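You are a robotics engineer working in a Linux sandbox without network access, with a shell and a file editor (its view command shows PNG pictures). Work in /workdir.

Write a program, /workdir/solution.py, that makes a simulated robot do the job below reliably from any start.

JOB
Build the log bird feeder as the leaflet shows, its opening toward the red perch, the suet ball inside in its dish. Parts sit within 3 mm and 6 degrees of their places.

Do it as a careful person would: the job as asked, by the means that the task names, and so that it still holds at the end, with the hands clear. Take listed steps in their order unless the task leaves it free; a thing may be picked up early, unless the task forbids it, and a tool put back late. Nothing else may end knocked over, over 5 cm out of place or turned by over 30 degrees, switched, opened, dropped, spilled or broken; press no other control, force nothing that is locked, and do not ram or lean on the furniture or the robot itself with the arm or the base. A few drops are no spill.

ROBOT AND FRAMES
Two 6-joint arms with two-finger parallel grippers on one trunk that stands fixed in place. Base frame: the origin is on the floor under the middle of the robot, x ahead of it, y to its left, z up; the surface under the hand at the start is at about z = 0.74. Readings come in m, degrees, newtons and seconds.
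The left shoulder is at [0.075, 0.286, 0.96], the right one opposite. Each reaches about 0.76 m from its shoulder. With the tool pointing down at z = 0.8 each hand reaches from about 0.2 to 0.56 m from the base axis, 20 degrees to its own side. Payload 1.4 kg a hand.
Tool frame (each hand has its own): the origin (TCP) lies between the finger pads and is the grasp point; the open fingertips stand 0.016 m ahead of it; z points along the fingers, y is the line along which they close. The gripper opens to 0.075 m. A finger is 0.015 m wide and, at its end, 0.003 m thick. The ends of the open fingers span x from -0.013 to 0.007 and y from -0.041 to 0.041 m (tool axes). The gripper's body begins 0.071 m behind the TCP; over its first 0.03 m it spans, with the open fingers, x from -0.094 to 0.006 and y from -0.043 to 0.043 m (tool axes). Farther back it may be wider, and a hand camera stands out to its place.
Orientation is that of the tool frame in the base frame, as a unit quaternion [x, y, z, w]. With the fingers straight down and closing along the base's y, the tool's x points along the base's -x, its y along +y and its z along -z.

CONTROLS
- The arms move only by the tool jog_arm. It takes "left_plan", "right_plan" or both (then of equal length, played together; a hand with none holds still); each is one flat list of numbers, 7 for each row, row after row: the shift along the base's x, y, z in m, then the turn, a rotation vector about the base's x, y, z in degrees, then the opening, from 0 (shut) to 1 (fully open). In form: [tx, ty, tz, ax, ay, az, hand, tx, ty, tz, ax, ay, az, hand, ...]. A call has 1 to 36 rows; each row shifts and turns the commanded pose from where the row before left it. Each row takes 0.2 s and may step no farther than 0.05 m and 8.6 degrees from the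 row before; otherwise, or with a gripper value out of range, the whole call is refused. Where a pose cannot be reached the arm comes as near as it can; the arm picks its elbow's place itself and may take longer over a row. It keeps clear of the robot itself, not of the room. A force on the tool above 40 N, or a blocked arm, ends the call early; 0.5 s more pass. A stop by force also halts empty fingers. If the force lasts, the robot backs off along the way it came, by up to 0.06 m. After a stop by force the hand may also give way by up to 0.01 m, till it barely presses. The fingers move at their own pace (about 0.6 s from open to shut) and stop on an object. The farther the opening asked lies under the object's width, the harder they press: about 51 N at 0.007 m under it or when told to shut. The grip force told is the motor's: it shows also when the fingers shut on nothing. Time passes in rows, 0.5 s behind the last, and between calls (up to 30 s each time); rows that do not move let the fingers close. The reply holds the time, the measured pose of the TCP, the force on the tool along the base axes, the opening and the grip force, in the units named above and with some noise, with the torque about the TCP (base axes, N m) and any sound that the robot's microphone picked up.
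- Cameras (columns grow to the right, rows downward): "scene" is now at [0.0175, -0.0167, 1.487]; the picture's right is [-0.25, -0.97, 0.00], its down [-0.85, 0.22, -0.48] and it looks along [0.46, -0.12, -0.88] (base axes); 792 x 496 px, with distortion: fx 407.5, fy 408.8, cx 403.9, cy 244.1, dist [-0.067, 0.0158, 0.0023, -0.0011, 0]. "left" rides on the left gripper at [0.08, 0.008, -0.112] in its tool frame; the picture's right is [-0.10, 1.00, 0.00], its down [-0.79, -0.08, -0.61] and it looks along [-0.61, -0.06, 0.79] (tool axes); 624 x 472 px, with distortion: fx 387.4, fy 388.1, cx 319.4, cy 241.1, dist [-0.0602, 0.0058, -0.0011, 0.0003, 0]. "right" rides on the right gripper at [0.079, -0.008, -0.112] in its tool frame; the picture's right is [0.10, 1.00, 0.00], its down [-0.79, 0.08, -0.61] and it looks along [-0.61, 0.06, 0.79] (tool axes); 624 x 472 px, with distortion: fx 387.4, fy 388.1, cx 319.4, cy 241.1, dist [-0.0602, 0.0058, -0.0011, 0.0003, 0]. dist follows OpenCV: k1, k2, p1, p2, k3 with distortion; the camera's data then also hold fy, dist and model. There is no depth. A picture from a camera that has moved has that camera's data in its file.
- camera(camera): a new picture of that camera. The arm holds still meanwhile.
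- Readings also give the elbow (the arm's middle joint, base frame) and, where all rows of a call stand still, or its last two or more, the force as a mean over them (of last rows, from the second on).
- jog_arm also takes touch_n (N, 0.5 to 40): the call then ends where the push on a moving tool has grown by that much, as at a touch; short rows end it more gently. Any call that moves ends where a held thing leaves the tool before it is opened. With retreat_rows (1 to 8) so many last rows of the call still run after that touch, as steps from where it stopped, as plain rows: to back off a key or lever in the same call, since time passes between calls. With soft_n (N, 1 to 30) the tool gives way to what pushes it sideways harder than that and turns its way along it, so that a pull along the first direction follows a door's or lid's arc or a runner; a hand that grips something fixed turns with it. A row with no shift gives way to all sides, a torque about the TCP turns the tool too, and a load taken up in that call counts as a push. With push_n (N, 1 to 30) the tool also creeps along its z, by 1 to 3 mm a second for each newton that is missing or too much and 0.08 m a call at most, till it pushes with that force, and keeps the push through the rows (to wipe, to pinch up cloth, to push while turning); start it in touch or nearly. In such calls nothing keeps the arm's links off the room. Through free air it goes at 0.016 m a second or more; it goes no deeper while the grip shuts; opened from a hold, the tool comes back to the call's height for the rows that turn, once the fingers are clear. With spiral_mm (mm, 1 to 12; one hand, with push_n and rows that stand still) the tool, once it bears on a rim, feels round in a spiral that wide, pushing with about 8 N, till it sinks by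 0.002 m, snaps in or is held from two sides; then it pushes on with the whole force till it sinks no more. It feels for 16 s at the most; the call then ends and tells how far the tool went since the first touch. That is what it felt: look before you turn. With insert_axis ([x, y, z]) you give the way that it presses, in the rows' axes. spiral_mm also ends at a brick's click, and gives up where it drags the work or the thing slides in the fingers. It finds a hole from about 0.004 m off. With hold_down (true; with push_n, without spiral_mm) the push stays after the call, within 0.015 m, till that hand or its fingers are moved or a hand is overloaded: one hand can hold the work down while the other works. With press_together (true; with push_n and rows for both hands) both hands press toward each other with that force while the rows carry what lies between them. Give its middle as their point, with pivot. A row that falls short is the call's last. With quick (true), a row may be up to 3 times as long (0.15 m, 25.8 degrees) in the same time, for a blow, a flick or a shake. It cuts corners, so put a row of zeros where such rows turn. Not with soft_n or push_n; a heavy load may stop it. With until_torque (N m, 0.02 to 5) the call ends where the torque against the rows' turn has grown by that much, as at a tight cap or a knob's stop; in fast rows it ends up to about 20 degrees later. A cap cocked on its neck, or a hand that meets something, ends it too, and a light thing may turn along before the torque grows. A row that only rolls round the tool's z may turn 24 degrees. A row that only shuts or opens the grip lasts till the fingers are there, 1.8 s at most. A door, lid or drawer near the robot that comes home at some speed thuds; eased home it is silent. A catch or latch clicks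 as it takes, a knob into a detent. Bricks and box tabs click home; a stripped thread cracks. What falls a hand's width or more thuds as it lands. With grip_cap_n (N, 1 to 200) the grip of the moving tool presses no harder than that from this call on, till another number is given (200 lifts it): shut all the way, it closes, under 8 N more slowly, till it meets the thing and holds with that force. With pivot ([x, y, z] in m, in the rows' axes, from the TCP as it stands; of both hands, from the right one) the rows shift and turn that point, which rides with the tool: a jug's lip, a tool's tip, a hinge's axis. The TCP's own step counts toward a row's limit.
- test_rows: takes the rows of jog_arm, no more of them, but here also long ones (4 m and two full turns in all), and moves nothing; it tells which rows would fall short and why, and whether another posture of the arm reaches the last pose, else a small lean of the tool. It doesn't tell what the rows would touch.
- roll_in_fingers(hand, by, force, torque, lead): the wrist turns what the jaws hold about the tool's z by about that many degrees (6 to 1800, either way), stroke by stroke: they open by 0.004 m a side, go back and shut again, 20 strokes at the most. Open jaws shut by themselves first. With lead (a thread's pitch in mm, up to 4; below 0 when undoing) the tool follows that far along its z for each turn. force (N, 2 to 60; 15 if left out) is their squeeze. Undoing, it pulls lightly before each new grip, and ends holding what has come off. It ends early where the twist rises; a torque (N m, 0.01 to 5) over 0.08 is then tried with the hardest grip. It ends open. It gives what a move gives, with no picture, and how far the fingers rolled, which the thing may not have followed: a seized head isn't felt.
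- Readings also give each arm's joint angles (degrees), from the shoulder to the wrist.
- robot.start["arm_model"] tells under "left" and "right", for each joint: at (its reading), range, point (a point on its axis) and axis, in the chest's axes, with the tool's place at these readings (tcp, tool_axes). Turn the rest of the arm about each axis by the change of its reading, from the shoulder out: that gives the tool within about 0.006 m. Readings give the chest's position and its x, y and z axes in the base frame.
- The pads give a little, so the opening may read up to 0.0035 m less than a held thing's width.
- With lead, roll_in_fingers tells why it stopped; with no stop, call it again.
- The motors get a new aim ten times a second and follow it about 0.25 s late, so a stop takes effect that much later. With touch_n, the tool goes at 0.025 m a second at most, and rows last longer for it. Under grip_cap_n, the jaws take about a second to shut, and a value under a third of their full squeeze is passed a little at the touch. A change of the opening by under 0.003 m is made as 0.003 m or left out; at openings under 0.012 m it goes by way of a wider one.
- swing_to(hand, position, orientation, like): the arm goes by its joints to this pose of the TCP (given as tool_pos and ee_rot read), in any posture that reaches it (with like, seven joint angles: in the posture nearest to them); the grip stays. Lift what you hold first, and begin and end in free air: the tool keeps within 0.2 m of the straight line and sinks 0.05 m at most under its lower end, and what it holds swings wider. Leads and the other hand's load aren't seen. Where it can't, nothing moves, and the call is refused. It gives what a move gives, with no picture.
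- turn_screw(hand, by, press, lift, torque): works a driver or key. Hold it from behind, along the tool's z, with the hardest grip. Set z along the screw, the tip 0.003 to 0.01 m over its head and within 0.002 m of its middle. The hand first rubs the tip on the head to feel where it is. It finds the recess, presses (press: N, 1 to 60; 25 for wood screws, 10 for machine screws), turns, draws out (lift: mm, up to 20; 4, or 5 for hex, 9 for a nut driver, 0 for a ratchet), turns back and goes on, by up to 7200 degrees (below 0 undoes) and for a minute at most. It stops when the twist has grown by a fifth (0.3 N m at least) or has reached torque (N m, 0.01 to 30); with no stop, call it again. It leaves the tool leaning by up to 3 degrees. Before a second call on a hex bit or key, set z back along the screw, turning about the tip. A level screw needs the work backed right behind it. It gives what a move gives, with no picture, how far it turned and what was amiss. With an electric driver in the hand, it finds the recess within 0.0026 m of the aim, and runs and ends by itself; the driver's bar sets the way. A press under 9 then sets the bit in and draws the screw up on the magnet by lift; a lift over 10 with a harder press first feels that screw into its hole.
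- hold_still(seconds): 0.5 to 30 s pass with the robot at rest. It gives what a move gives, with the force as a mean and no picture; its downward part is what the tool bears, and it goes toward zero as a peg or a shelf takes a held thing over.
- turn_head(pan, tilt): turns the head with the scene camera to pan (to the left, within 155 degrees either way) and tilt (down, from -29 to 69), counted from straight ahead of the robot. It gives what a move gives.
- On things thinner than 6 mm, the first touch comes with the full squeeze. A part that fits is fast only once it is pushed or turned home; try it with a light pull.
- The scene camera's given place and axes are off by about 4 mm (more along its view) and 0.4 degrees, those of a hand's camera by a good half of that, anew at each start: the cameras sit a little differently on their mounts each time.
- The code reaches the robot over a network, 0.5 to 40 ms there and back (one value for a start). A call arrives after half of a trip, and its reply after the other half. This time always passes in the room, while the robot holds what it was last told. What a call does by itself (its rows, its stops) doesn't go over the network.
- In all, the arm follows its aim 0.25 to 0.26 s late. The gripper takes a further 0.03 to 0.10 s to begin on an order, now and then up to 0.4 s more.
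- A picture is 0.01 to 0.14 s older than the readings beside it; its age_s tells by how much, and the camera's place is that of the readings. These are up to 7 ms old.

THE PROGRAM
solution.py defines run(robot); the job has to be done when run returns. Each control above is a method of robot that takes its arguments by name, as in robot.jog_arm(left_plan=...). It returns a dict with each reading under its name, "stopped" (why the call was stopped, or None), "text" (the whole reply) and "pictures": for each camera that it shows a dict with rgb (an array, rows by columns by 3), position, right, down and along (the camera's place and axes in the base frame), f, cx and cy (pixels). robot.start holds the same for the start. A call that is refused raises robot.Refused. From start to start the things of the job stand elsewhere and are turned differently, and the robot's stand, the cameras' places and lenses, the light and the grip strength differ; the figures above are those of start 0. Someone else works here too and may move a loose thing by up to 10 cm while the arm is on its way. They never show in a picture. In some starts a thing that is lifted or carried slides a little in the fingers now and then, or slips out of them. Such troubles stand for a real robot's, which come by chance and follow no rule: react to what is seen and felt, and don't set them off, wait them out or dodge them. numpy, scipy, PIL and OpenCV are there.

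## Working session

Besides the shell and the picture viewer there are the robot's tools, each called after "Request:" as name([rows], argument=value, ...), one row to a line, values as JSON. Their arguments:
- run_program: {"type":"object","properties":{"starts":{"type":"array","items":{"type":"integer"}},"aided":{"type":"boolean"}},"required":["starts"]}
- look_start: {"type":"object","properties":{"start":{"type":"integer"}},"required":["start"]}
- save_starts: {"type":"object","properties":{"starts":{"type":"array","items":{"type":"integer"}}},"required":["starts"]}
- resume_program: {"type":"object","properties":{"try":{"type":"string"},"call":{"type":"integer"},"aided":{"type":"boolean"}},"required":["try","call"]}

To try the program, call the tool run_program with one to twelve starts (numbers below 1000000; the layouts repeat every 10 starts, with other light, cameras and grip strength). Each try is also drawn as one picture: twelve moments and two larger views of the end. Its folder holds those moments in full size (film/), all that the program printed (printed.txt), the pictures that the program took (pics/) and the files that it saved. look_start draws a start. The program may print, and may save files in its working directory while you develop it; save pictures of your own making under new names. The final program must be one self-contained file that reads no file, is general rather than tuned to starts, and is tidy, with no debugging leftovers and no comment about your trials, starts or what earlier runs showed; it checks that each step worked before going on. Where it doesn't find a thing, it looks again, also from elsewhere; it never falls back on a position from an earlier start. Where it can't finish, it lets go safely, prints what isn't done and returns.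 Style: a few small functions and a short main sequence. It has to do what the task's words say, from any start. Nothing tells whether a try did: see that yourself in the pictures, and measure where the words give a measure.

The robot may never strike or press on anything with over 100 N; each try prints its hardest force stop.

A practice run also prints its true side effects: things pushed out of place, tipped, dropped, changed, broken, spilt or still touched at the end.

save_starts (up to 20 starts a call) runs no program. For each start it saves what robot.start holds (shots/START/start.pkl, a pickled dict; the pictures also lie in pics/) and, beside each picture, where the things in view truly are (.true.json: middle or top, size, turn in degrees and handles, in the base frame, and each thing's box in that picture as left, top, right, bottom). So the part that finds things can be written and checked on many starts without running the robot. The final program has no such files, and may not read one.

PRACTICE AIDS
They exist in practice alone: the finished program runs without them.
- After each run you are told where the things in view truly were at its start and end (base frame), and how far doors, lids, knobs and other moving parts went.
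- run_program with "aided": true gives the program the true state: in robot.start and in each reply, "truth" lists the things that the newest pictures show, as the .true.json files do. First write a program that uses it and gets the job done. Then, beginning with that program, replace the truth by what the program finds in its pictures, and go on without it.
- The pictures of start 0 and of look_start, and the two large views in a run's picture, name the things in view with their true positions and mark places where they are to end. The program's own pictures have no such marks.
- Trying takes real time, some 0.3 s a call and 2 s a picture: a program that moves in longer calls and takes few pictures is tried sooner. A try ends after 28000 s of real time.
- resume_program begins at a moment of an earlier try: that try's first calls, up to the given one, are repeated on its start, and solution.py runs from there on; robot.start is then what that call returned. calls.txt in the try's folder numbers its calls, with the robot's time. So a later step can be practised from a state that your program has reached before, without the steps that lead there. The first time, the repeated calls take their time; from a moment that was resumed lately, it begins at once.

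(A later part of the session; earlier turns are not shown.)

```bash
cd /workdir; wc -l src/*.py; cat src/h_work.py
```

```text
    81 src/a_geometry.py
   170 src/b_shapes.py
    37 src/c_colour.py
   257 src/d_vision.py
   184 src/dd_search.py
    57 src/e_kinematics.py
   183 src/f_arm.py
   362 src/g_plan.py
   728 src/h_work.py
  2059 total
# ---------------------------------------------------------------- what the robot knows of the table

COLOUR_GROUPS = [["leaflet"], ["base"], ["roof"] * 2, ["ridge"], ["long"] * 3 + ["stub"] * 2,
                 ["gable"] * 2 + ["cross"] * 4 + ["ball"], ["turret"], ["dish"]]
LOOK_ALIKES = {"cross": "gable", "gable": "cross"}
SEATED_SPREAD = spread([0.6, 0.6, 0.3], [0.6, 0.3, 0.5])
UNSEATED_SPREAD = spread([5, 3, 4], [8, 4, 3])
GRIPPED_SPREAD = spread([1, 0.7, 1], [0.6, 1, 0.6])
HELD_SPREAD = spread([1.5, 0.1, 1.5], [0.2, 1.5, 0.2])
SLID_SPREAD = spread([5, 0.05, 5], [0.1, 10, 0.1])


def wobble(part):
    """Covariance of the turret's roll between the fingers, which touch only its thin eaves."""
    axis = part.local[:3, 0] * 3 * DEG * (part.kind == "turret")
    step = np.r_[np.cross(apply(part.local, [0, 0, 0.0425]), axis), axis]
    return np.outer(step, step)


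class Bench:
    """The two arms, the things on the table, and the looks that keep their poses up to date."""

    def __init__(self, robot):
        self.robot, self.arms = robot, [Arm(robot, side) for side in SIDE]
        self.limbs = [body for arm in self.arms for body in arm.bodies]
        self.things, self.strays, self.seated = [], [], {}
        self.table, self.outlines, self.strangers = None, [], list(self.arms)
        self.dice = np.random.default_rng(0)

    @property
    def base(self):
        return next(iter(self.loose("base")), None)

    @property
    def holder(self):
        return next((arm for arm in self.arms if arm.held), None)

    @property
    def due(self):
        return next((step for step in STEPS if step.number not in self.seated), None)

    def loose(self, *kinds):
        return [thing for thing in self.things if thing.kind in kinds and not thing.parent]

    def missing(self, kinds):
        return list((Counter(kinds) - Counter(thing.kind for thing in self.things)).elements())

    def around(self, part):
        return [thing for thing in self.things if thing is not part] + self.limbs

    def other(self, arm):
        return self.arms[arm is self.arms[0]]

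    def nearer_arm(self, point):
        return min(self.arms, key=lambda arm: arm.distance(point))

    def ground(self, without=(), also=()):
        return Ground(self.table, [thing for thing in self.things if thing not in without] + list(also))

    def route(self, arm, posture):
        return way_to(arm, posture, self.ground([arm.held], self.other(arm).bodies))

    def park(self, arm):
        if length(arm.aim - arm.rest) > 0.1:
            arm.follow([arm.rest] if self.table is None else self.route(arm, arm.rest))

    def forget(self, part):
        """Marks a part as gone astray, so that the next survey searches for it."""
        part.attach(None)
        self.things.remove(part)
        self.strays.append(part)
        self.seated = {number: other for number, other in self.seated.items() if other is not part}

    def head_view(self):
        picture = self.robot.camera(camera="scene")["pictures"]["scene"]
        return View(picture, Body(camera_pose(picture)))

    def survey(self):
        """Looks over the table with the arms out of the way, and from elsewhere for what is missing or astray."""
        for part in [thing for thing in self.things if thing.parent]:
            if part not in [*self.seated.values(), *(arm.held for arm in self.arms)]:
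                self.forget(part)
        for arm in sorted(self.arms, key=lambda arm: bool(arm.held)):
            self.park(arm)
        known, view, (pan, tilt) = list(self.things), self.head_view(), self.robot.start["head pan, tilt"]
        if not self.take_stock(view):
            for aside in (-20, 20):
                self.robot.turn_head(pan=pan + aside, tilt=tilt - 5)
                self.take_stock(self.head_view())
            self.robot.turn_head(pan=pan, tilt=tilt)
        if not self.base:
            raise Trouble("the base is not to be seen")
        while self.strangers:
            self.get_to_know(self.strangers[-1])
            self.strangers.pop()
        if not self.holder:
            self.round_up(view, [thing for thing in self.loose(*FACES) if thing not in known])

    def take_stock(self, view):
        """Forgets what is no longer in its place, searches the bare table for what is missing and tells whether all is found."""
        if self.table is None:
            self.table = on_plane(view, cloth_outline(view))[:, :2]
        if self.base:
            self.follow_up(view)
        search = Search(view, self.things + self.limbs)
        search.keep_to_table()
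        for group in COLOUR_GROUPS:
            self.things += search.find(self.missing(group))
        for thing in self.loose("leaflet", *FACES):
            thing.prior = thing.local, leeway(thing, 3, 0.2 / thing.shape.high[0])
        return not self.missing(sum(COLOUR_GROUPS, []))

    def follow_up(self, view):
        """Fits the known things to a view from the head, and forgets those that it does not bear out."""
        def attempt():
            priors = {thing: (thing.local, leeway(thing, 3, 3)) for thing in self.things if not thing.parent}
            self.outlines = fit([view], self.things, priors, (4, 2), self.limbs)[0]
            return self.support(house)[0], self.outlines, {thing: thing.local for thing in priors}

        house = [self.base, *self.seated.values()]
        best = attempt()
        if best[0] < 0.4:
            align_roughly(view, house, self.base, leeway(self.base, 50, 15), self.limbs)
            best = max(best, attempt(), key=itemgetter(0))
        _, self.outlines, poses = best
        place(poses)
        for part in self.loose(*FACES):
            if not self.seen(part, 0.42):
                self.forget(part)
        for part in house[1:]:
            if part.kind not in FAINT_EDGES and not self.seen(part, 0.18, 12) and not self.bears_something(part):
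                self.forget(part)

    def bears_something(self, part):
        """Whether the last look clearly shows a part of a higher layer in its seat."""
        above = [self.support([other]) for other in self.seated.values() if other.middle[2] > part.middle[2] + 0.01]
        return part.kind != "roof" and any(share > 0.35 and amount > 15 for share, amount in above)

    def round_up(self, view, found):
        """Looks closely for each part that is missing or was astray, as it may lie on something."""
        kinds = Counter(self.missing(step.kind for step in STEPS)) | Counter(stray.kind for stray in self.strays)
        for kind in kinds.elements():
            leads = [part for part in found if part.kind == kind][:1]
            self.things, found = ([thing for thing in things if thing not in leads] for things in (self.things, found))
            strays, clues = [stray for stray in self.strays if stray.kind == kind][:1], Clues(view, self.around(None))
            guesses = [part.local for part in leads] + tumbled_poses([clues], kind)[:1] + [stray.local for stray in strays]
            self.strays = [stray for stray in self.strays if stray not in strays]
            elsewhere = on_table(*self.dice.uniform((0.25, -0.6), (0.7, 0.5)), 0)
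            if kind in self.missing(step.kind for step in STEPS):
                self.things += self.inspect(kind, clues, [*guesses, elsewhere]) or leads
        for step in STEPS:
            for part in self.loose(step.kind):
                if step.number not in self.seated and self.sits(part, step):
                    self.put_in_seat(part, step)
                    self.seated[step.number] = part

    def inspect(self, kind, from_head, guesses):
        """Views each place where a part may be from two sides, until it is found."""
        for T in guesses:
            point = np.minimum(apply(T, SHAPES[kind].middle), [1, 1, TABLE_Z + 0.08]) + 0.07 * UP
            arm, clues = self.nearer_arm(point), [from_head]
            for aside in (-40, 40):
                self.watch(arm, point, arm.bearing(point) + aside, 0.22, 0)
                self.look(arm)
                clues.append(Clues(self.outlines[0].view, self.around(None)))
            self.park(arm)
            if part := locate(clues, kind, guesses, self.things):
                part.prior, part.inspected = (part.local, leeway(part, 3, 3)), True
                return [part]

    @property
    def stacked(self):
        """The steps that are done, but for the dish and the ball."""
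        return [step for step in STEPS[2:] if step.number in self.seated]

    def off_place(self, step):
        """How far a seated part lies beside its place, in the base's frame."""
        part = self.seated[step.number]
        return (apply(part.local, part.shape.middle) - apply(step.seat, part.shape.middle)) * [1, 1, 0]

    def drift(self, step):
        """How far the layer that is to bear a part lies beside its place."""
        below = [other for other in self.stacked if other.seat[2, 3] < step.seat[2, 3] - 0.01]
        top = max((other.seat[2, 3] for other in below), default=0)
        return np.mean([self.off_place(other) for other in below if other.seat[2, 3] == top] or [np.zeros(3)], 0)

    def top_offsets(self):
        """How far each part from the top logs upward lies beside its place, along the robot's axes."""
        return np.array([self.base.world[:3, :3] @ self.off_place(step) for step in self.stacked if step.seat[2, 3] > 0.08])
< truncated lines 235-426 >
...does not come to its place")


def close_on(arm, part, hold, approach):
    miss = offset(part.world @ approach, arm.hand.world) * [1, 0, 1, 0, 1, 0]
    for force in (7, 200):
        arm.set_grip(0, grip_cap_n=min(force, GRIP_FORCE.get(part.kind, force)))
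    if arm.opening < hold.width * 0.6:
        arm.set_grip(hold.width + 0.02)
        raise Trouble(f"the fingers missed the {part.kind}")
    arm.held, arm.good_hold = part, np.allclose(hold.tools, approach, atol=0.15)
    part.local, part.parent, part.prior = inverse(hold.tools @ nudge(miss) @ PINCH), arm.pinch, None
    arm.pinch.local, arm.pinch.prior = PINCH, (PINCH, GRIPPED_SPREAD + wobble(part))


def measure_hold(bench, arm, *helpers):
    bench.look(arm, *helpers, at=arm.held)
    arm.pinch.prior = arm.pinch.local, HELD_SPREAD + wobble(arm.held)


def roomy_opening(bench, arm):
    """How wide the fingers can open around the held part, so that they leave without brushing it."""
    openings = np.minimum(arm.opening + np.linspace(RELEASE_GAP, 0.03, 8), FULL_OPENING)
    clear = bench.ground([arm.held]).depths(apply(arm.hand.world, hand_points(openings)))[1] < 0
    return max(openings[clear], default=openings[0])


def let_go(arm, opening, way, distance=0.045, onto=None):
    part, arm.held = arm.held, None
    if part.parent is arm.pinch:
        part.attach(onto)
        part.prior = part.local, spread(1, 1)
    arm.set_grip(opening)
    arm.glide(pose(way * distance) @ arm.hand.world, pace=0.3)


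def pick_up(bench, arm, part, pick):
    arm.grip = pick.opening
    hover(bench, arm, part, lambda: shift(z=0.045) @ part.world @ pick.approach, UP, 0.005)
    for _ in range(3):
        start = shift(z=0.04) @ part.world @ pick.approach
        arm.glide(part.world @ pick.approach, start, [arm.angles_for(start)])
        if arm.force[2] < 6:
            arm.settle()
        bench.look(arm)
        across, above = stray(PAD, arm.hand.world, part.world @ pick.approach, UP)
        if across < 0.003 and above < 0.0045:
            break
    for _ in range(3):
        if arm.force[2] > 9:
            arm.glide(shift(z=0.002) @ arm.hand.world)
    close_on(arm, part, pick, pick.approach)
    arm.glide(shift(z=0.045) @ arm.hand.world, pace=0.3)
    measure_hold(bench, arm)


def draw_near(bench, arm, part):
    """Hooks the shut fingertips behind a part that is too far to grasp, and slides it toward the shoulder."""
    spots = apply(part.world, part.shape.spots)
    spot = min(spots[spots[:, 2] > part.middle[2]], key=arm.distance)
    homeward = arm.homeward(spot)
    tip = np.r_[(0.93 * spot + 0.07 * part.middle - 0.023 * homeward)[:2], TABLE_Z + 0.009]
    tool = pose(tip) @ turn("z", arm.bearing(tip)) @ turn("y", -56) @ DOWN @ shift(-0.008, 0, -0.016)
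    swept = np.vstack([apply(tool, hand_points(0)), spots]) + 0.04 * homeward + 0.01 * UP
    if arm.distance(spot) < 0.5 or np.isinf(bench.ground(bench.loose(*FACES)).crowding(swept)):
        raise Trouble(f"the {part.kind} cannot be grasped where it lies")
    arm.grip, hook = 0, inverse(part.world) @ tool
    hover(bench, arm, part, lambda: shift(z=0.05) @ part.world @ hook, UP, 0.005, first_gap=0.05)
    for step in (0 * UP, 0.005 * homeward - 0.01 * UP, 0.1 * homeward - 0.01 * UP, 0.1 * homeward + 0.06 * UP):
        arm.glide(pose(step) @ part.world @ hook)
    bench.things.remove(part)


def set_down(bench, arm, spot):
    def hand_at(height):
        tool = spot @ inverse(arm.held_pose())
        return shift(z=height + max(0, TABLE_Z + 0.004 - apply(tool, PALM_POINTS)[:, 2].min())) @ tool

    part = arm.held
    hover(bench, arm, part, lambda: hand_at(0.015), UP, 0.008)
    arm.glide(hand_at(0))
    let_go(arm, roomy_opening(bench, arm), UP)
    part.local = spot


def check_ridge(bench):
    """The ridge tips easily under a part that misses its seat."""
    from_aside, house = bench.outlines[-1], list(bench.seated.values())
    for ridge in [part for part in house if part.kind == "ridge"]:
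        if from_aside.support([ridge])[0] < min(0.45, 0.9 * from_aside.support(house)[0]):
            bench.forget(ridge)
            raise Trouble("the ridge may have tipped")


def set_in(bench, arm, target, step):
    """Lowers the held part into its seat, and lets go once it is seen to have engaged."""
    def seat():
        drift, play = bench.drift(step), JOINT_PLAY.get(part.kind, 0.8) * MM
        return bench.base.world @ pose(drift - np.clip(drift, -play, play)) @ planned

    def hand_at(height, change=(0, 0)):
        lead = way * height + OUTWARD_GIVE * arm.homeward(target[:3, 3])
        return pose(lead) @ seat() @ shift(*change) @ inverse(arm.held_pose())

    def sinks_to(height, change):
        arm.glide(hand_at(height, change), pace=0.12)
        bench.look(arm, helper, at=part)
        across, above = stray(part.shape.corners * 0.6, part.world, seat(), way)
        return across < 0.008 and above < height + step.depth / (4 if part.kind == "ridge" else 3)

    part, helper, way = arm.held, bench.other(arm), (bench.base.world @ step.seat)[:3, 2]
    planned, on_pegs = inverse(bench.base.world) @ target, part.kind in ("roof", "turret")
    arm.follow(bench.route(arm, arm.angles_for(hand_at(step.depth + 0.03))), 0.8)
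    bench.watch(helper, apply(target, part.shape.middle), -55 * SIDE[helper.side], 0.38)
    bench.look(arm, helper, at=part)
    if bench.support([bench.base, *bench.seated.values()])[0] < 0.2:
        raise Trouble("the base is not where it was")
    for change in AIM_CHANGES:
        hover(bench, arm, part, lambda: hand_at(step.depth + 0.002, change), way, 0.0015, [helper], 0.005 * on_pegs)
        if all(sinks_to(height, change) for height in [step.depth * 0.4] * on_pegs + [0]):
            way_out = way if from_above(arm.hand.world, target) else -arm.hand.world[:3, 2]
            return let_go(arm, roomy_opening(bench, arm), way_out, onto=bench.base)
        arm.glide(pose(way * (step.depth + 0.01)) @ arm.hand.world)
        check_ridge(bench)
    arm.good_hold = False
    raise Trouble(f"the {part.kind} does not go into its seat")


def check_seat(bench, arm, part, step):
    """Looks with both hands whether a part that was let go sits in its seat."""
    let_go_at = part.local
    for bearing in (None, 50, 0):
        if bearing is not None:
            bench.watch(arm, part.middle, -bearing * SIDE[arm.side], 0.24)
        bench.put_in_seat(part, step)
        bench.look(arm, bench.other(arm), at=part, guesses=[let_go_at])
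        if bench.sits(part, step) and bench.seen(part, 0.2):
            bench.seated[step.number] = part
            if bench.stacked:
                bench.measure_house(arm, bench.other(arm))
            return
    check_ridge(bench)
    raise Trouble(f"the {part.kind} does not sit right")


def batten_hold(bench, roof):
    """The arm and the hold with which a seated roof is best taken by its batten."""
    holds = holds_of("roof")
    holds = cheapest(holds, np.where(holds.width > 0.01, holds.cost + 2 * holds.tools[:, 2, 2], np.inf), 400)
    costs = [holds.cost + effort(arm, roof.world @ holds.tools, BATTEN_OPENING, bench.ground([roof])) for arm in bench.arms]
    side, index = np.unravel_index(np.argmin(costs), np.shape(costs))
    return bench.arms[side], one_of(holds, index)


def draw_upright(bench, arm):
    """Moves the roof that is held on its pegs in small steps, until the walls stand over their places."""
    start = goal = arm.hand.world
    sides = np.sign(bench.lean())
    for _ in range(16):
        bench.gauge(arm, bench.other(arm))
        leaning = bench.lean() * sides > 0.0008
        if not leaning.any() or length(arm.force) > 20:
            break
        goal = pose(-0.001 * sides * leaning) @ shift(z=(start - arm.hand.world)[2, 3] / 3) @ goal
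        arm.glide(goal)
    arm.follow([arm.q])


def straighten(bench):
    """Takes the last roof by its batten to undo the play that has added up in the joints."""
    roof = bench.seated[LAST_ROOF.number]
    arm, hold = batten_hold(bench, roof)
    helper, way, arm.grip = bench.other(arm), roof.world[:3, 2], BATTEN_OPENING
    arm.follow(bench.route(arm, arm.angles_for(pose(way * 0.05) @ roof.world @ hold.tools)), 0.8)
    bench.watch_house(helper)
    hover(bench, arm, roof, lambda: pose(way * 0.02) @ roof.world @ hold.tools, way, 0.0015, [helper], 0.01)
    arm.glide(roof.world @ hold.tools)
    arm.settle()
    close_on(arm, roof, hold, hold.tools)
    del bench.seated[LAST_ROOF.number]
    draw_upright(bench, arm)
    let_go(arm, BATTEN_OPENING, way, onto=bench.base)
    check_seat(bench, arm, roof, LAST_ROOF)
    bench.survey()


def hand_over(bench, giver, meeting, hold):
    part, taker = giver.held, bench.other(giver)
    giver.follow(bench.route(giver, giver.angles_for(meeting @ inverse(giver.held_pose()))), 0.8)
    taker.grip, way = min(hold.width + 0.025, FULL_OPENING), -(part.world @ hold.tools)[:3, 2]
    hover(bench, taker, part, lambda: part.world @ hold.tools @ shift(z=-0.04), way, 0.0025, [giver], 0.025)
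    taker.glide(part.world @ hold.tools)
    bench.look(taker, giver)
    close_on(taker, part, hold, hold.tools)
    let_go(giver, giver.opening + RELEASE_GAP, -giver.hand.world[:3, 2], 0.06)
    measure_hold(bench, taker, giver)
    bench.park(giver)


def recover(bench):
    """After trouble: draws the hands back and looks over the table."""
    for arm in sorted(bench.arms, key=lambda arm: bool(arm.held)):
        if length(arm.aim - arm.rest) < 0.1:
            continue
        arm.unlucky.append(arm.q)
        if not arm.held:
            arm.set_grip(max(arm.grip, arm.opening + RELEASE_GAP * (arm.grip == 0)))
        arm.glide(shift(z=0.03) @ arm.hand.world if arm.held else arm.hand.world @ shift(z=-0.04))
    bench.survey()


# ---------------------------------------------------------------- the job

MOST_TRIES, MOST_STRAIGHTENINGS = 16, 4


def easiest(bench, parts, ground):
    """Of some parts the one that is easiest to pick up: the cost, the part and each arm's picks."""
    for skews in (3, 60):
        options = [(part, [(arm, picks_of(part, arm, ground, skews)) for arm in bench.arms]) for part in parts]
        best = min(((min(picks.cost.min(initial=99) for _, picks in each), part, each) for part, each in options), key=itemgetter(0))
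        if best[0] < EASY:
            break
    return best


def neighbours(bench, thing, distance):
    return [part for part in bench.loose(*FACES) if 0 < length((part.world - thing.world)[:2, 3]) < distance]


def walled_in_later(bench):
    """A part behind the base that the finished walls would make hard to reach."""
    house = [Body(step.seat, step.kind, bench.base) for step in STEPS]
    for part in neighbours(bench, bench.base, 0.28):
        due = max(i for i, step in enumerate(STEPS) if step.kind == part.kind)
        if part.world[0, 3] > bench.base.world[0, 3] + 0.04:
            later = easiest(bench, [part], bench.ground(also=house[:due]))[0]
            if later > EASY + 1 and later > easiest(bench, [part], bench.ground())[0] * 1.2 + 2:
                return part


def in_the_way(bench, part, cost):
    """A neighbour that is better moved before the part is picked up."""
    for thing in neighbours(bench, part, 0.17) if cost > 2 * EASY else ():
        if easiest(bench, [part], bench.ground([thing]))[0] + easiest(bench, [thing], bench.ground())[0] + EASY < cost:
            return thing


def propped_up(bench):
    """The highest of the parts that have fallen onto other things."""
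    return max((part for part in bench.loose(*FACES) if not lies_flat(part)), key=lambda part: part.middle[2], default=None)


def journey(bench, part, to_seat=True):
    seat = bench.base.world @ bench.due.seat if to_seat and part.kind == bench.due.kind else None
    return Journey(part.kind, seat, bench.arms, bench.ground([part]))


def fetch(bench):
    """Picks up the part that is due, or one that has to be moved before it."""
    part = propped_up(bench) or walled_in_later(bench)
    if not part:
        if not bench.loose(bench.due.kind):
            raise Trouble(f"the {bench.due.kind} is not to be seen")
        cost, part, _ = easiest(bench, bench.loose(bench.due.kind), bench.ground())
        part = in_the_way(bench, part, cost) or part
    leg = journey(bench, part).next_leg(easiest(bench, [part], bench.ground())[2])
    arm = bench.nearer_arm(part.middle)
    if not leg.action or (part.kind == "roof" and arm.distance(part.middle) > 0.6 and leg.hold.cost > EASY):
        draw_near(bench, arm, part)
    else:
        pick_up(bench, leg.arm, part, leg.hold)


def carry_on(bench):
    """Takes the held part one leg further: to its seat if it is due, else to a handier place."""
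    arm, step = bench.holder, bench.due
    part, hold = arm.held, Holds(inverse(arm.held_pose())[None], np.array([arm.opening]), np.zeros(1))
    plan = journey(bench, part, arm.good_hold)
    leg = plan.next_leg([(arm, hold)])
    if leg.action == "seat":
        set_in(bench, arm, leg.target, step)
        check_seat(bench, arm, part, step)
    elif leg.action == "hand":
        hand_over(bench, arm, leg.target, leg.taker_hold)
    else:
        set_down(bench, arm, leg.target if leg.action else plan.last_resort(arm))


def advance(bench):
    if not bench.holder:
        fetch(bench)
    if bench.holder:
        carry_on(bench)
    if not bench.holder:
        bench.survey()


def went_well(action, bench):
    try:
        action(bench)
        return True
    except (Trouble, bench.robot.Refused, ValueError, LookupError, cv2.error) as trouble:
        print(f"Trouble: {trouble}")
        return False


def carry_out(action, bench):
    """Does something or recovers from its trouble; tells whether the work can go on."""
    return any(went_well(attempt, bench) for attempt in (action, recover, recover, recover))


def actions(bench):
    """What is to be done next, until all is done or has been tried often enough."""
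    tries = Counter()
    yield Bench.survey
    while True:
        if bench.crooked and tries[straighten] < MOST_STRAIGHTENINGS:
            tries[straighten] += 1
            yield straighten
        elif bench.due and tries[bench.due.number] < MOST_TRIES:
            tries[bench.due.number] += 1
            yield advance
        else:
            return


def empty_hands(bench):
    for _ in range(3):
        if bench.holder:
            bench.holder.good_hold = False
            carry_out(advance, bench)


def report(bench):
    if bench.due:
        print("Not done:", ", ".join(step.kind for step in STEPS if step.number not in bench.seated))
    elif length(bench.lean()) > 0.0025:
        print("Not done: the house leans, so its top may sit over 3 mm from its place")


def run(robot):
    bench = Bench(robot)
    for action in actions(bench):
        if not carry_out(action, bench):
            break
    empty_hands(bench)
    report(bench)
```

```bash
cd /workdir; sed -n 178,430p src/h_work.py
```

```text
        part = self.seated[step.number]
        return (apply(part.local, part.shape.middle) - apply(step.seat, part.shape.middle)) * [1, 1, 0]

    def drift(self, step):
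        """How far the layer that is to bear a part lies beside its place."""
        below = [other for other in self.stacked if other.seat[2, 3] < step.seat[2, 3] - 0.01]
        top = max((other.seat[2, 3] for other in below), default=0)
        return np.mean([self.off_place(other) for other in below if other.seat[2, 3] == top] or [np.zeros(3)], 0)

    def top_offsets(self):
        """How far each part from the top logs upward lies beside its place, along the robot's axes."""
        return np.array([self.base.world[:3, :3] @ self.off_place(step) for step in self.stacked if step.seat[2, 3] > 0.08])

    def lean(self):
        return np.median(self.top_offsets(), 0)

    @property
    def crooked(self):
        """Whether the roofed house leans so far that a part comes near the limit of its place."""
        if self.holder or any(step.number not in self.seated for step in STEPS[:LAST_ROOF.number + 1]):
            return False
        return length(self.top_offsets()).max() > 0.002 and np.abs(self.lean()).max() > 0.001

    def seat_of(self, part, step, beside):
        """Of a seat's equal poses the one nearest to the part's, in the base's frame."""
        return min(pose(beside) @ step.seat @ symmetries(part.kind), key=lambda T: length(offset(self.base.world @ T, part.world)[3:]))

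    def put_in_seat(self, part, step):
        part.local, part.parent = self.seat_of(part, step, self.drift(step)), self.base
        part.prior = part.local, spread([3, 3, 0.5], 0.5) if part.kind == "ball" else SEATED_SPREAD

    def measure_house(self, *arms):
        """Views the whole house to measure the play in its joints, and forgets a part on top that has been upset."""
        for arm in arms:
            self.watch_house(arm)
        self.gauge(*arms)
        usual, top = self.support([self.base, *self.seated.values()])[0], self.stacked[-1].seat[2, 3]
        for part in [self.seated[step.number] for step in self.stacked if step.seat[2, 3] > top - 0.01]:
            if not self.seen(part, 0.6 * usual, 30):
                self.forget(part)

    def watch_house(self, arm):
        self.watch(arm, apply(self.base.world, 0.05 * UP), -60 * SIDE[arm.side], 0.36)

    def gauge(self, *arms):
        """A look in which the stacked parts may all have shifted."""
        for step in self.stacked:
            part, slack = self.seated[step.number], self.off_place(step) - self.drift(step)
            within_play, axes = pose(np.clip(slack, -0.0015, 0.0015) - slack), block_diag(part.local[:3, :3], part.local[:3, :3])
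            part.local = within_play @ part.local
            part.prior = within_play @ part.prior[0], spread(0.15, [0.6, 0.2, 0.6]) + axes.T @ spread([2, 2, 0], 0) @ axes
        self.look(*arms)
        for step in self.stacked:
            part = self.seated[step.number]
            part.prior = self.seat_of(part, step, self.off_place(step)), SEATED_SPREAD

    def sits(self, part, step):
        middle = pose(part.shape.middle)
        error = offset(self.base.world @ self.seat_of(part, step, self.drift(step)) @ middle, part.world @ middle)
        return length(error[:3]) < 0.006 if part.kind == "ball" else length(error[:3]) < 0.0027 and length(error[3:]) < 4 * DEG

    def support(self, things):
        shares, amounts = np.array([outline.support(things) for outline in self.outlines]).T
        return shares @ amounts / (amounts.sum() + 1e-6), amounts.sum()

    def seen(self, thing, share=0.28, least=4):
        """Whether the last look agrees with the thing's pose, or had no view of it."""
        found, amount = self.support([thing])
        return found > share * FAINT_EDGES.get(thing.kind, 1) or amount < least

    def look(self, *arms, at=None, guesses=()):
        """Fits the hands and the things around them to new pictures; a part looked at may have moved."""
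        views = [View(arm.picture(), arm.camera) for arm in arms]
        hands = {arm.hand: arm.expect() for arm in arms}
        things = [t for t in self.things if any(v.holds(v.project(apply(t.world, t.shape.spots)), -30).any() for v in views)]
        things = things or [self.base]
        movers = [body for body in dict.fromkeys(b for thing in things for b in thing.chain()) if body.prior]
        before = {body: body.local for body in [*hands, *movers]}
        held = [arm.held for arm in self.arms if arm.held]
        standing = [thing for thing in things if thing not in held]

        def attempt(poses, searches=(), reaches=(10, 5, 3, 2)):
            place(poses)
            for search in searches:
                align_roughly(*search)
            self.outlines, doubts = fit(views, things, hands | {body: body.prior for body in movers}, reaches, self.limbs)
            return self.support(things)[0], self.outlines, doubts, {body: body.local for body in before}

        best = attempt(before)
        searches = [(outline.view, standing, hand, doubt, self.limbs + held) for outline, (hand, (_, doubt)) in zip(self.outlines, hands.items())
                    if outline.support(standing)[0] < 0.45 or doubt[:3, :3].trace() > 0.007 ** 2]
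        if searches:
            best = max(best, attempt(before, searches), key=itemgetter(0))
        place(best[3])
        if at in things and self.find_again(views, at, guesses):
            best = attempt({}, reaches=(4, 2))
        share, self.outlines, doubts, _ = best
        if share < 0.2:
            return place(before)
        for arm in arms:
            arm.learn(doubts[arm.hand])
        for thing in standing:
            if thing.prior and not thing.parent:
                thing.prior = thing.local, doubts[thing] + leeway(thing, 0.5, 0.4)

    def find_again(self, views, part, guesses):
        """Tests whether a part has slid in the fingers, been moved on the table or missed its seat."""
        if part.inspected and not part.parent and views[0].bareness(part) < 0.1:
            return False
        mover = part if part.prior else part.parent
        freedom = SLID_SPREAD + wobble(part) if mover is not part else UNSEATED_SPREAD if part.parent else leeway(part, 25, 10)
        moved_on = refit(views, part, mover, freedom, self.around(part), guesses)
        if moved_on:
            mover.prior = mover.local, mover.prior[1]
        return moved_on

    def mistaken(self, part):
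        """Whether the last look shows the part to be its look-alike, in which case all such parts are sorted anew."""
        if part.kind not in LOOK_ALIKES or part.parent:
            return False
        search, kinds = Search(self.outlines[0].view, self.around(part)), (part.kind, LOOK_ALIKES[part.kind])
        (own, _, _), (other, sure, twin) = (search.judged(kind, part.local) for kind in kinds)
        if sure and other > 1.3 * own:
            self.things = [thing for thing in self.things if thing not in self.loose(*kinds)] + [twin]
        return twin in self.things

    def watch(self, arm, point, bearing, distance, best_tilt=26):
        """Points an arm's camera at a point, looking along about that bearing."""
        arm.grip = FULL_OPENING
        aside, tilt, farther = np.meshgrid([-24, -12, 0, 12, 24], range(0, 56, 6), [0, 0.02, 0.05, 0.1])
        sight = turn("y", -30) @ shift(z=-distance - farther) @ turn("y", 30) @ pose(-MOUNTS[arm.side][:3, 3])
        tools = (pose(point) @ turn("z", bearing + aside) @ turn("y", -tilt) @ DOWN @ sight).reshape(-1, 4, 4)
        cost = effort(arm, shift(z=-0.015) @ tools, arm.grip, self.ground(also=self.other(arm).bodies), 0.015)
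        cost += (farther * 10 + np.abs(tilt - best_tilt) / 40 + (aside / 35) ** 2).ravel() + nearness(arm, tools, self.other(arm))
        if np.isfinite(cost.min()):
            arm.follow(self.route(arm, arm.angles_for(tools[cost.argmin()])))

    def get_to_know(self, arm):
        """Looks at the table from several postures to learn the arm's errors."""
        near = sorted(self.things, key=lambda thing: arm.distance(thing.world[:3, 3]))[:8]
        bearings = sorted(arm.bearing(thing.middle) for thing in near)
        postures = np.array([(bearings[4], 30, 80, 62, 0, 0), (bearings[2], 35, 85, 45, 0, 70), (bearings[5], 22, 108, 22, 0, -35)]) * DEG
        pictures = []
        for posture in postures[::-1]:
            arm.follow(self.route(arm, posture))
            pictures.append(arm.picture())
        arm.find_fingers(pictures)
        for posture in postures:
            arm.follow(self.route(arm, posture))
            self.look(arm)
        self.park(arm)


def place(poses):
    for body, local in poses.items():
        body.local = local


# ---------------------------------------------------------------- handling the parts

GRIP_FORCE = {"ball": 3.5, "dish": 16, "turret": 25}
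BATTEN_OPENING = 0.032
JOINT_PLAY = {"turret": 0.3, "ridge": 0.5, "roof": 0.6}
AIM_CHANGES = np.array([(0, 0), (0, 0), (-3, 0), (3, 0), (0, 2), (0, -2)]) * MM

# A hand that presses down gives way outward by about this much.
OUTWARD_GIVE = 0.6 * MM


def stray(points, T, wanted, way):
    """How far points at one pose lie from those at another: the most across a way, and the most along it."""
    apart = apply(T, points) - apply(wanted, points)
    return length(apart - np.outer(apart @ way, way)).max(), (apart @ way).max()


def confirm(bench, part, expected_at):
    if bench.mistaken(part):
        raise Trouble(f"what was taken for a {part.kind} is none")
    bare = bench.outlines[0].view.bareness(part) > 0.2 and part.kind != "dish" and not part.inspected
    if bare or not bench.seen(part, 0.12 if part.inspected else 0.28) or length(part.middle - expected_at) > 0.012:
        bench.forget(part)
        raise Trouble(f"the {part.kind} is not where it was")


def hover(bench, arm, part, goal, way, tolerance, helpers=(), first_gap=0.0):
    """Travels to where goal() says, from the given way, and corrects by sight until the hand is there."""
    was_at = part.middle
    for attempt in range(5):
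        if arm.held and arm.shortfall(goal()) > 0.01:
            raise Trouble(f"the {part.kind} cannot be brought to its place as it is held")
        gap = first_gap * (attempt == 0)
        start = pose(way * (gap + 0.015)) @ goal()
        far = length(offset(start, arm.hand.world) * [1, 1, 1, 0.2, 0.2, 0.2]) > 0.04
        arm.glide(pose(way * gap) @ goal(), start, bench.route(arm, arm.angles_for(start))[:-1] if far else ())
        arm.settle()
        bench.look(arm, *helpers, at=part)
        if not part.parent:
            confirm(bench, part, was_at)
        points = apply(arm.held_pose(), arm.held.shape.corners * 0.7) if arm.held else PAD
        across = stray(points, arm.hand.world, goal(), way)[0]
        if across < tolerance and not gap:
            break
    if across > tolerance + 0.006:
        raise Trouble(f"the {arm.side} hand does not come to its place")


def close_on(arm, part, hold, approach):
    miss = offset(part.world @ approach, arm.hand.world) * [1, 0, 1, 0, 1, 0]
    for force in (7, 200):
        arm.set_grip(0, grip_cap_n=min(force, GRIP_FORCE.get(part.kind, force)))
    if arm.opening < hold.width * 0.6:
        arm.set_grip(hold.width + 0.02)
        raise Trouble(f"the fingers missed the {part.kind}")
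    arm.held, arm.good_hold = part, np.allclose(hold.tools, approach, atol=0.15)
    part.local, part.parent, part.prior = inverse(hold.tools @ nudge(miss) @ PINCH), arm.pinch, None
    arm.pinch.local, arm.pinch.prior = PINCH, (PINCH, GRIPPED_SPREAD + wobble(part))


def measure_hold(bench, arm, *helpers):
    bench.look(arm, *helpers, at=arm.held)
    arm.pinch.prior = arm.pinch.local, HELD_SPREAD + wobble(arm.held)


def roomy_opening(bench, arm):
    """How wide the fingers can open around the held part, so that they leave without brushing it."""
    openings = np.minimum(arm.opening + np.linspace(RELEASE_GAP, 0.03, 8), FULL_OPENING)
    clear = bench.ground([arm.held]).depths(apply(arm.hand.world, hand_points(openings)))[1] < 0
    return max(openings[clear], default=openings[0])


def let_go(arm, opening, way, distance=0.045, onto=None):
    part, arm.held = arm.held, None
    if part.parent is arm.pinch:
        part.attach(onto)
        part.prior = part.local, spread(1, 1)
    arm.set_grip(opening)
    arm.glide(pose(way * distance) @ arm.hand.world, pace=0.3)


def pick_up(bench, arm, part, pick):
    arm.grip = pick.opening
    hover(bench, arm, part, lambda: shift(z=0.045) @ part.world @ pick.approach, UP, 0.005)
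    for _ in range(3):
        start = shift(z=0.04) @ part.world @ pick.approach
        arm.glide(part.world @ pick.approach, start, [arm.angles_for(start)])
        if arm.force[2] < 6:
            arm.settle()
        bench.look(arm)
        across, above = stray(PAD, arm.hand.world, part.world @ pick.approach, UP)
        if across < 0.003 and above < 0.0045:
            break
    for _ in range(3):
        if arm.force[2] > 9:
```

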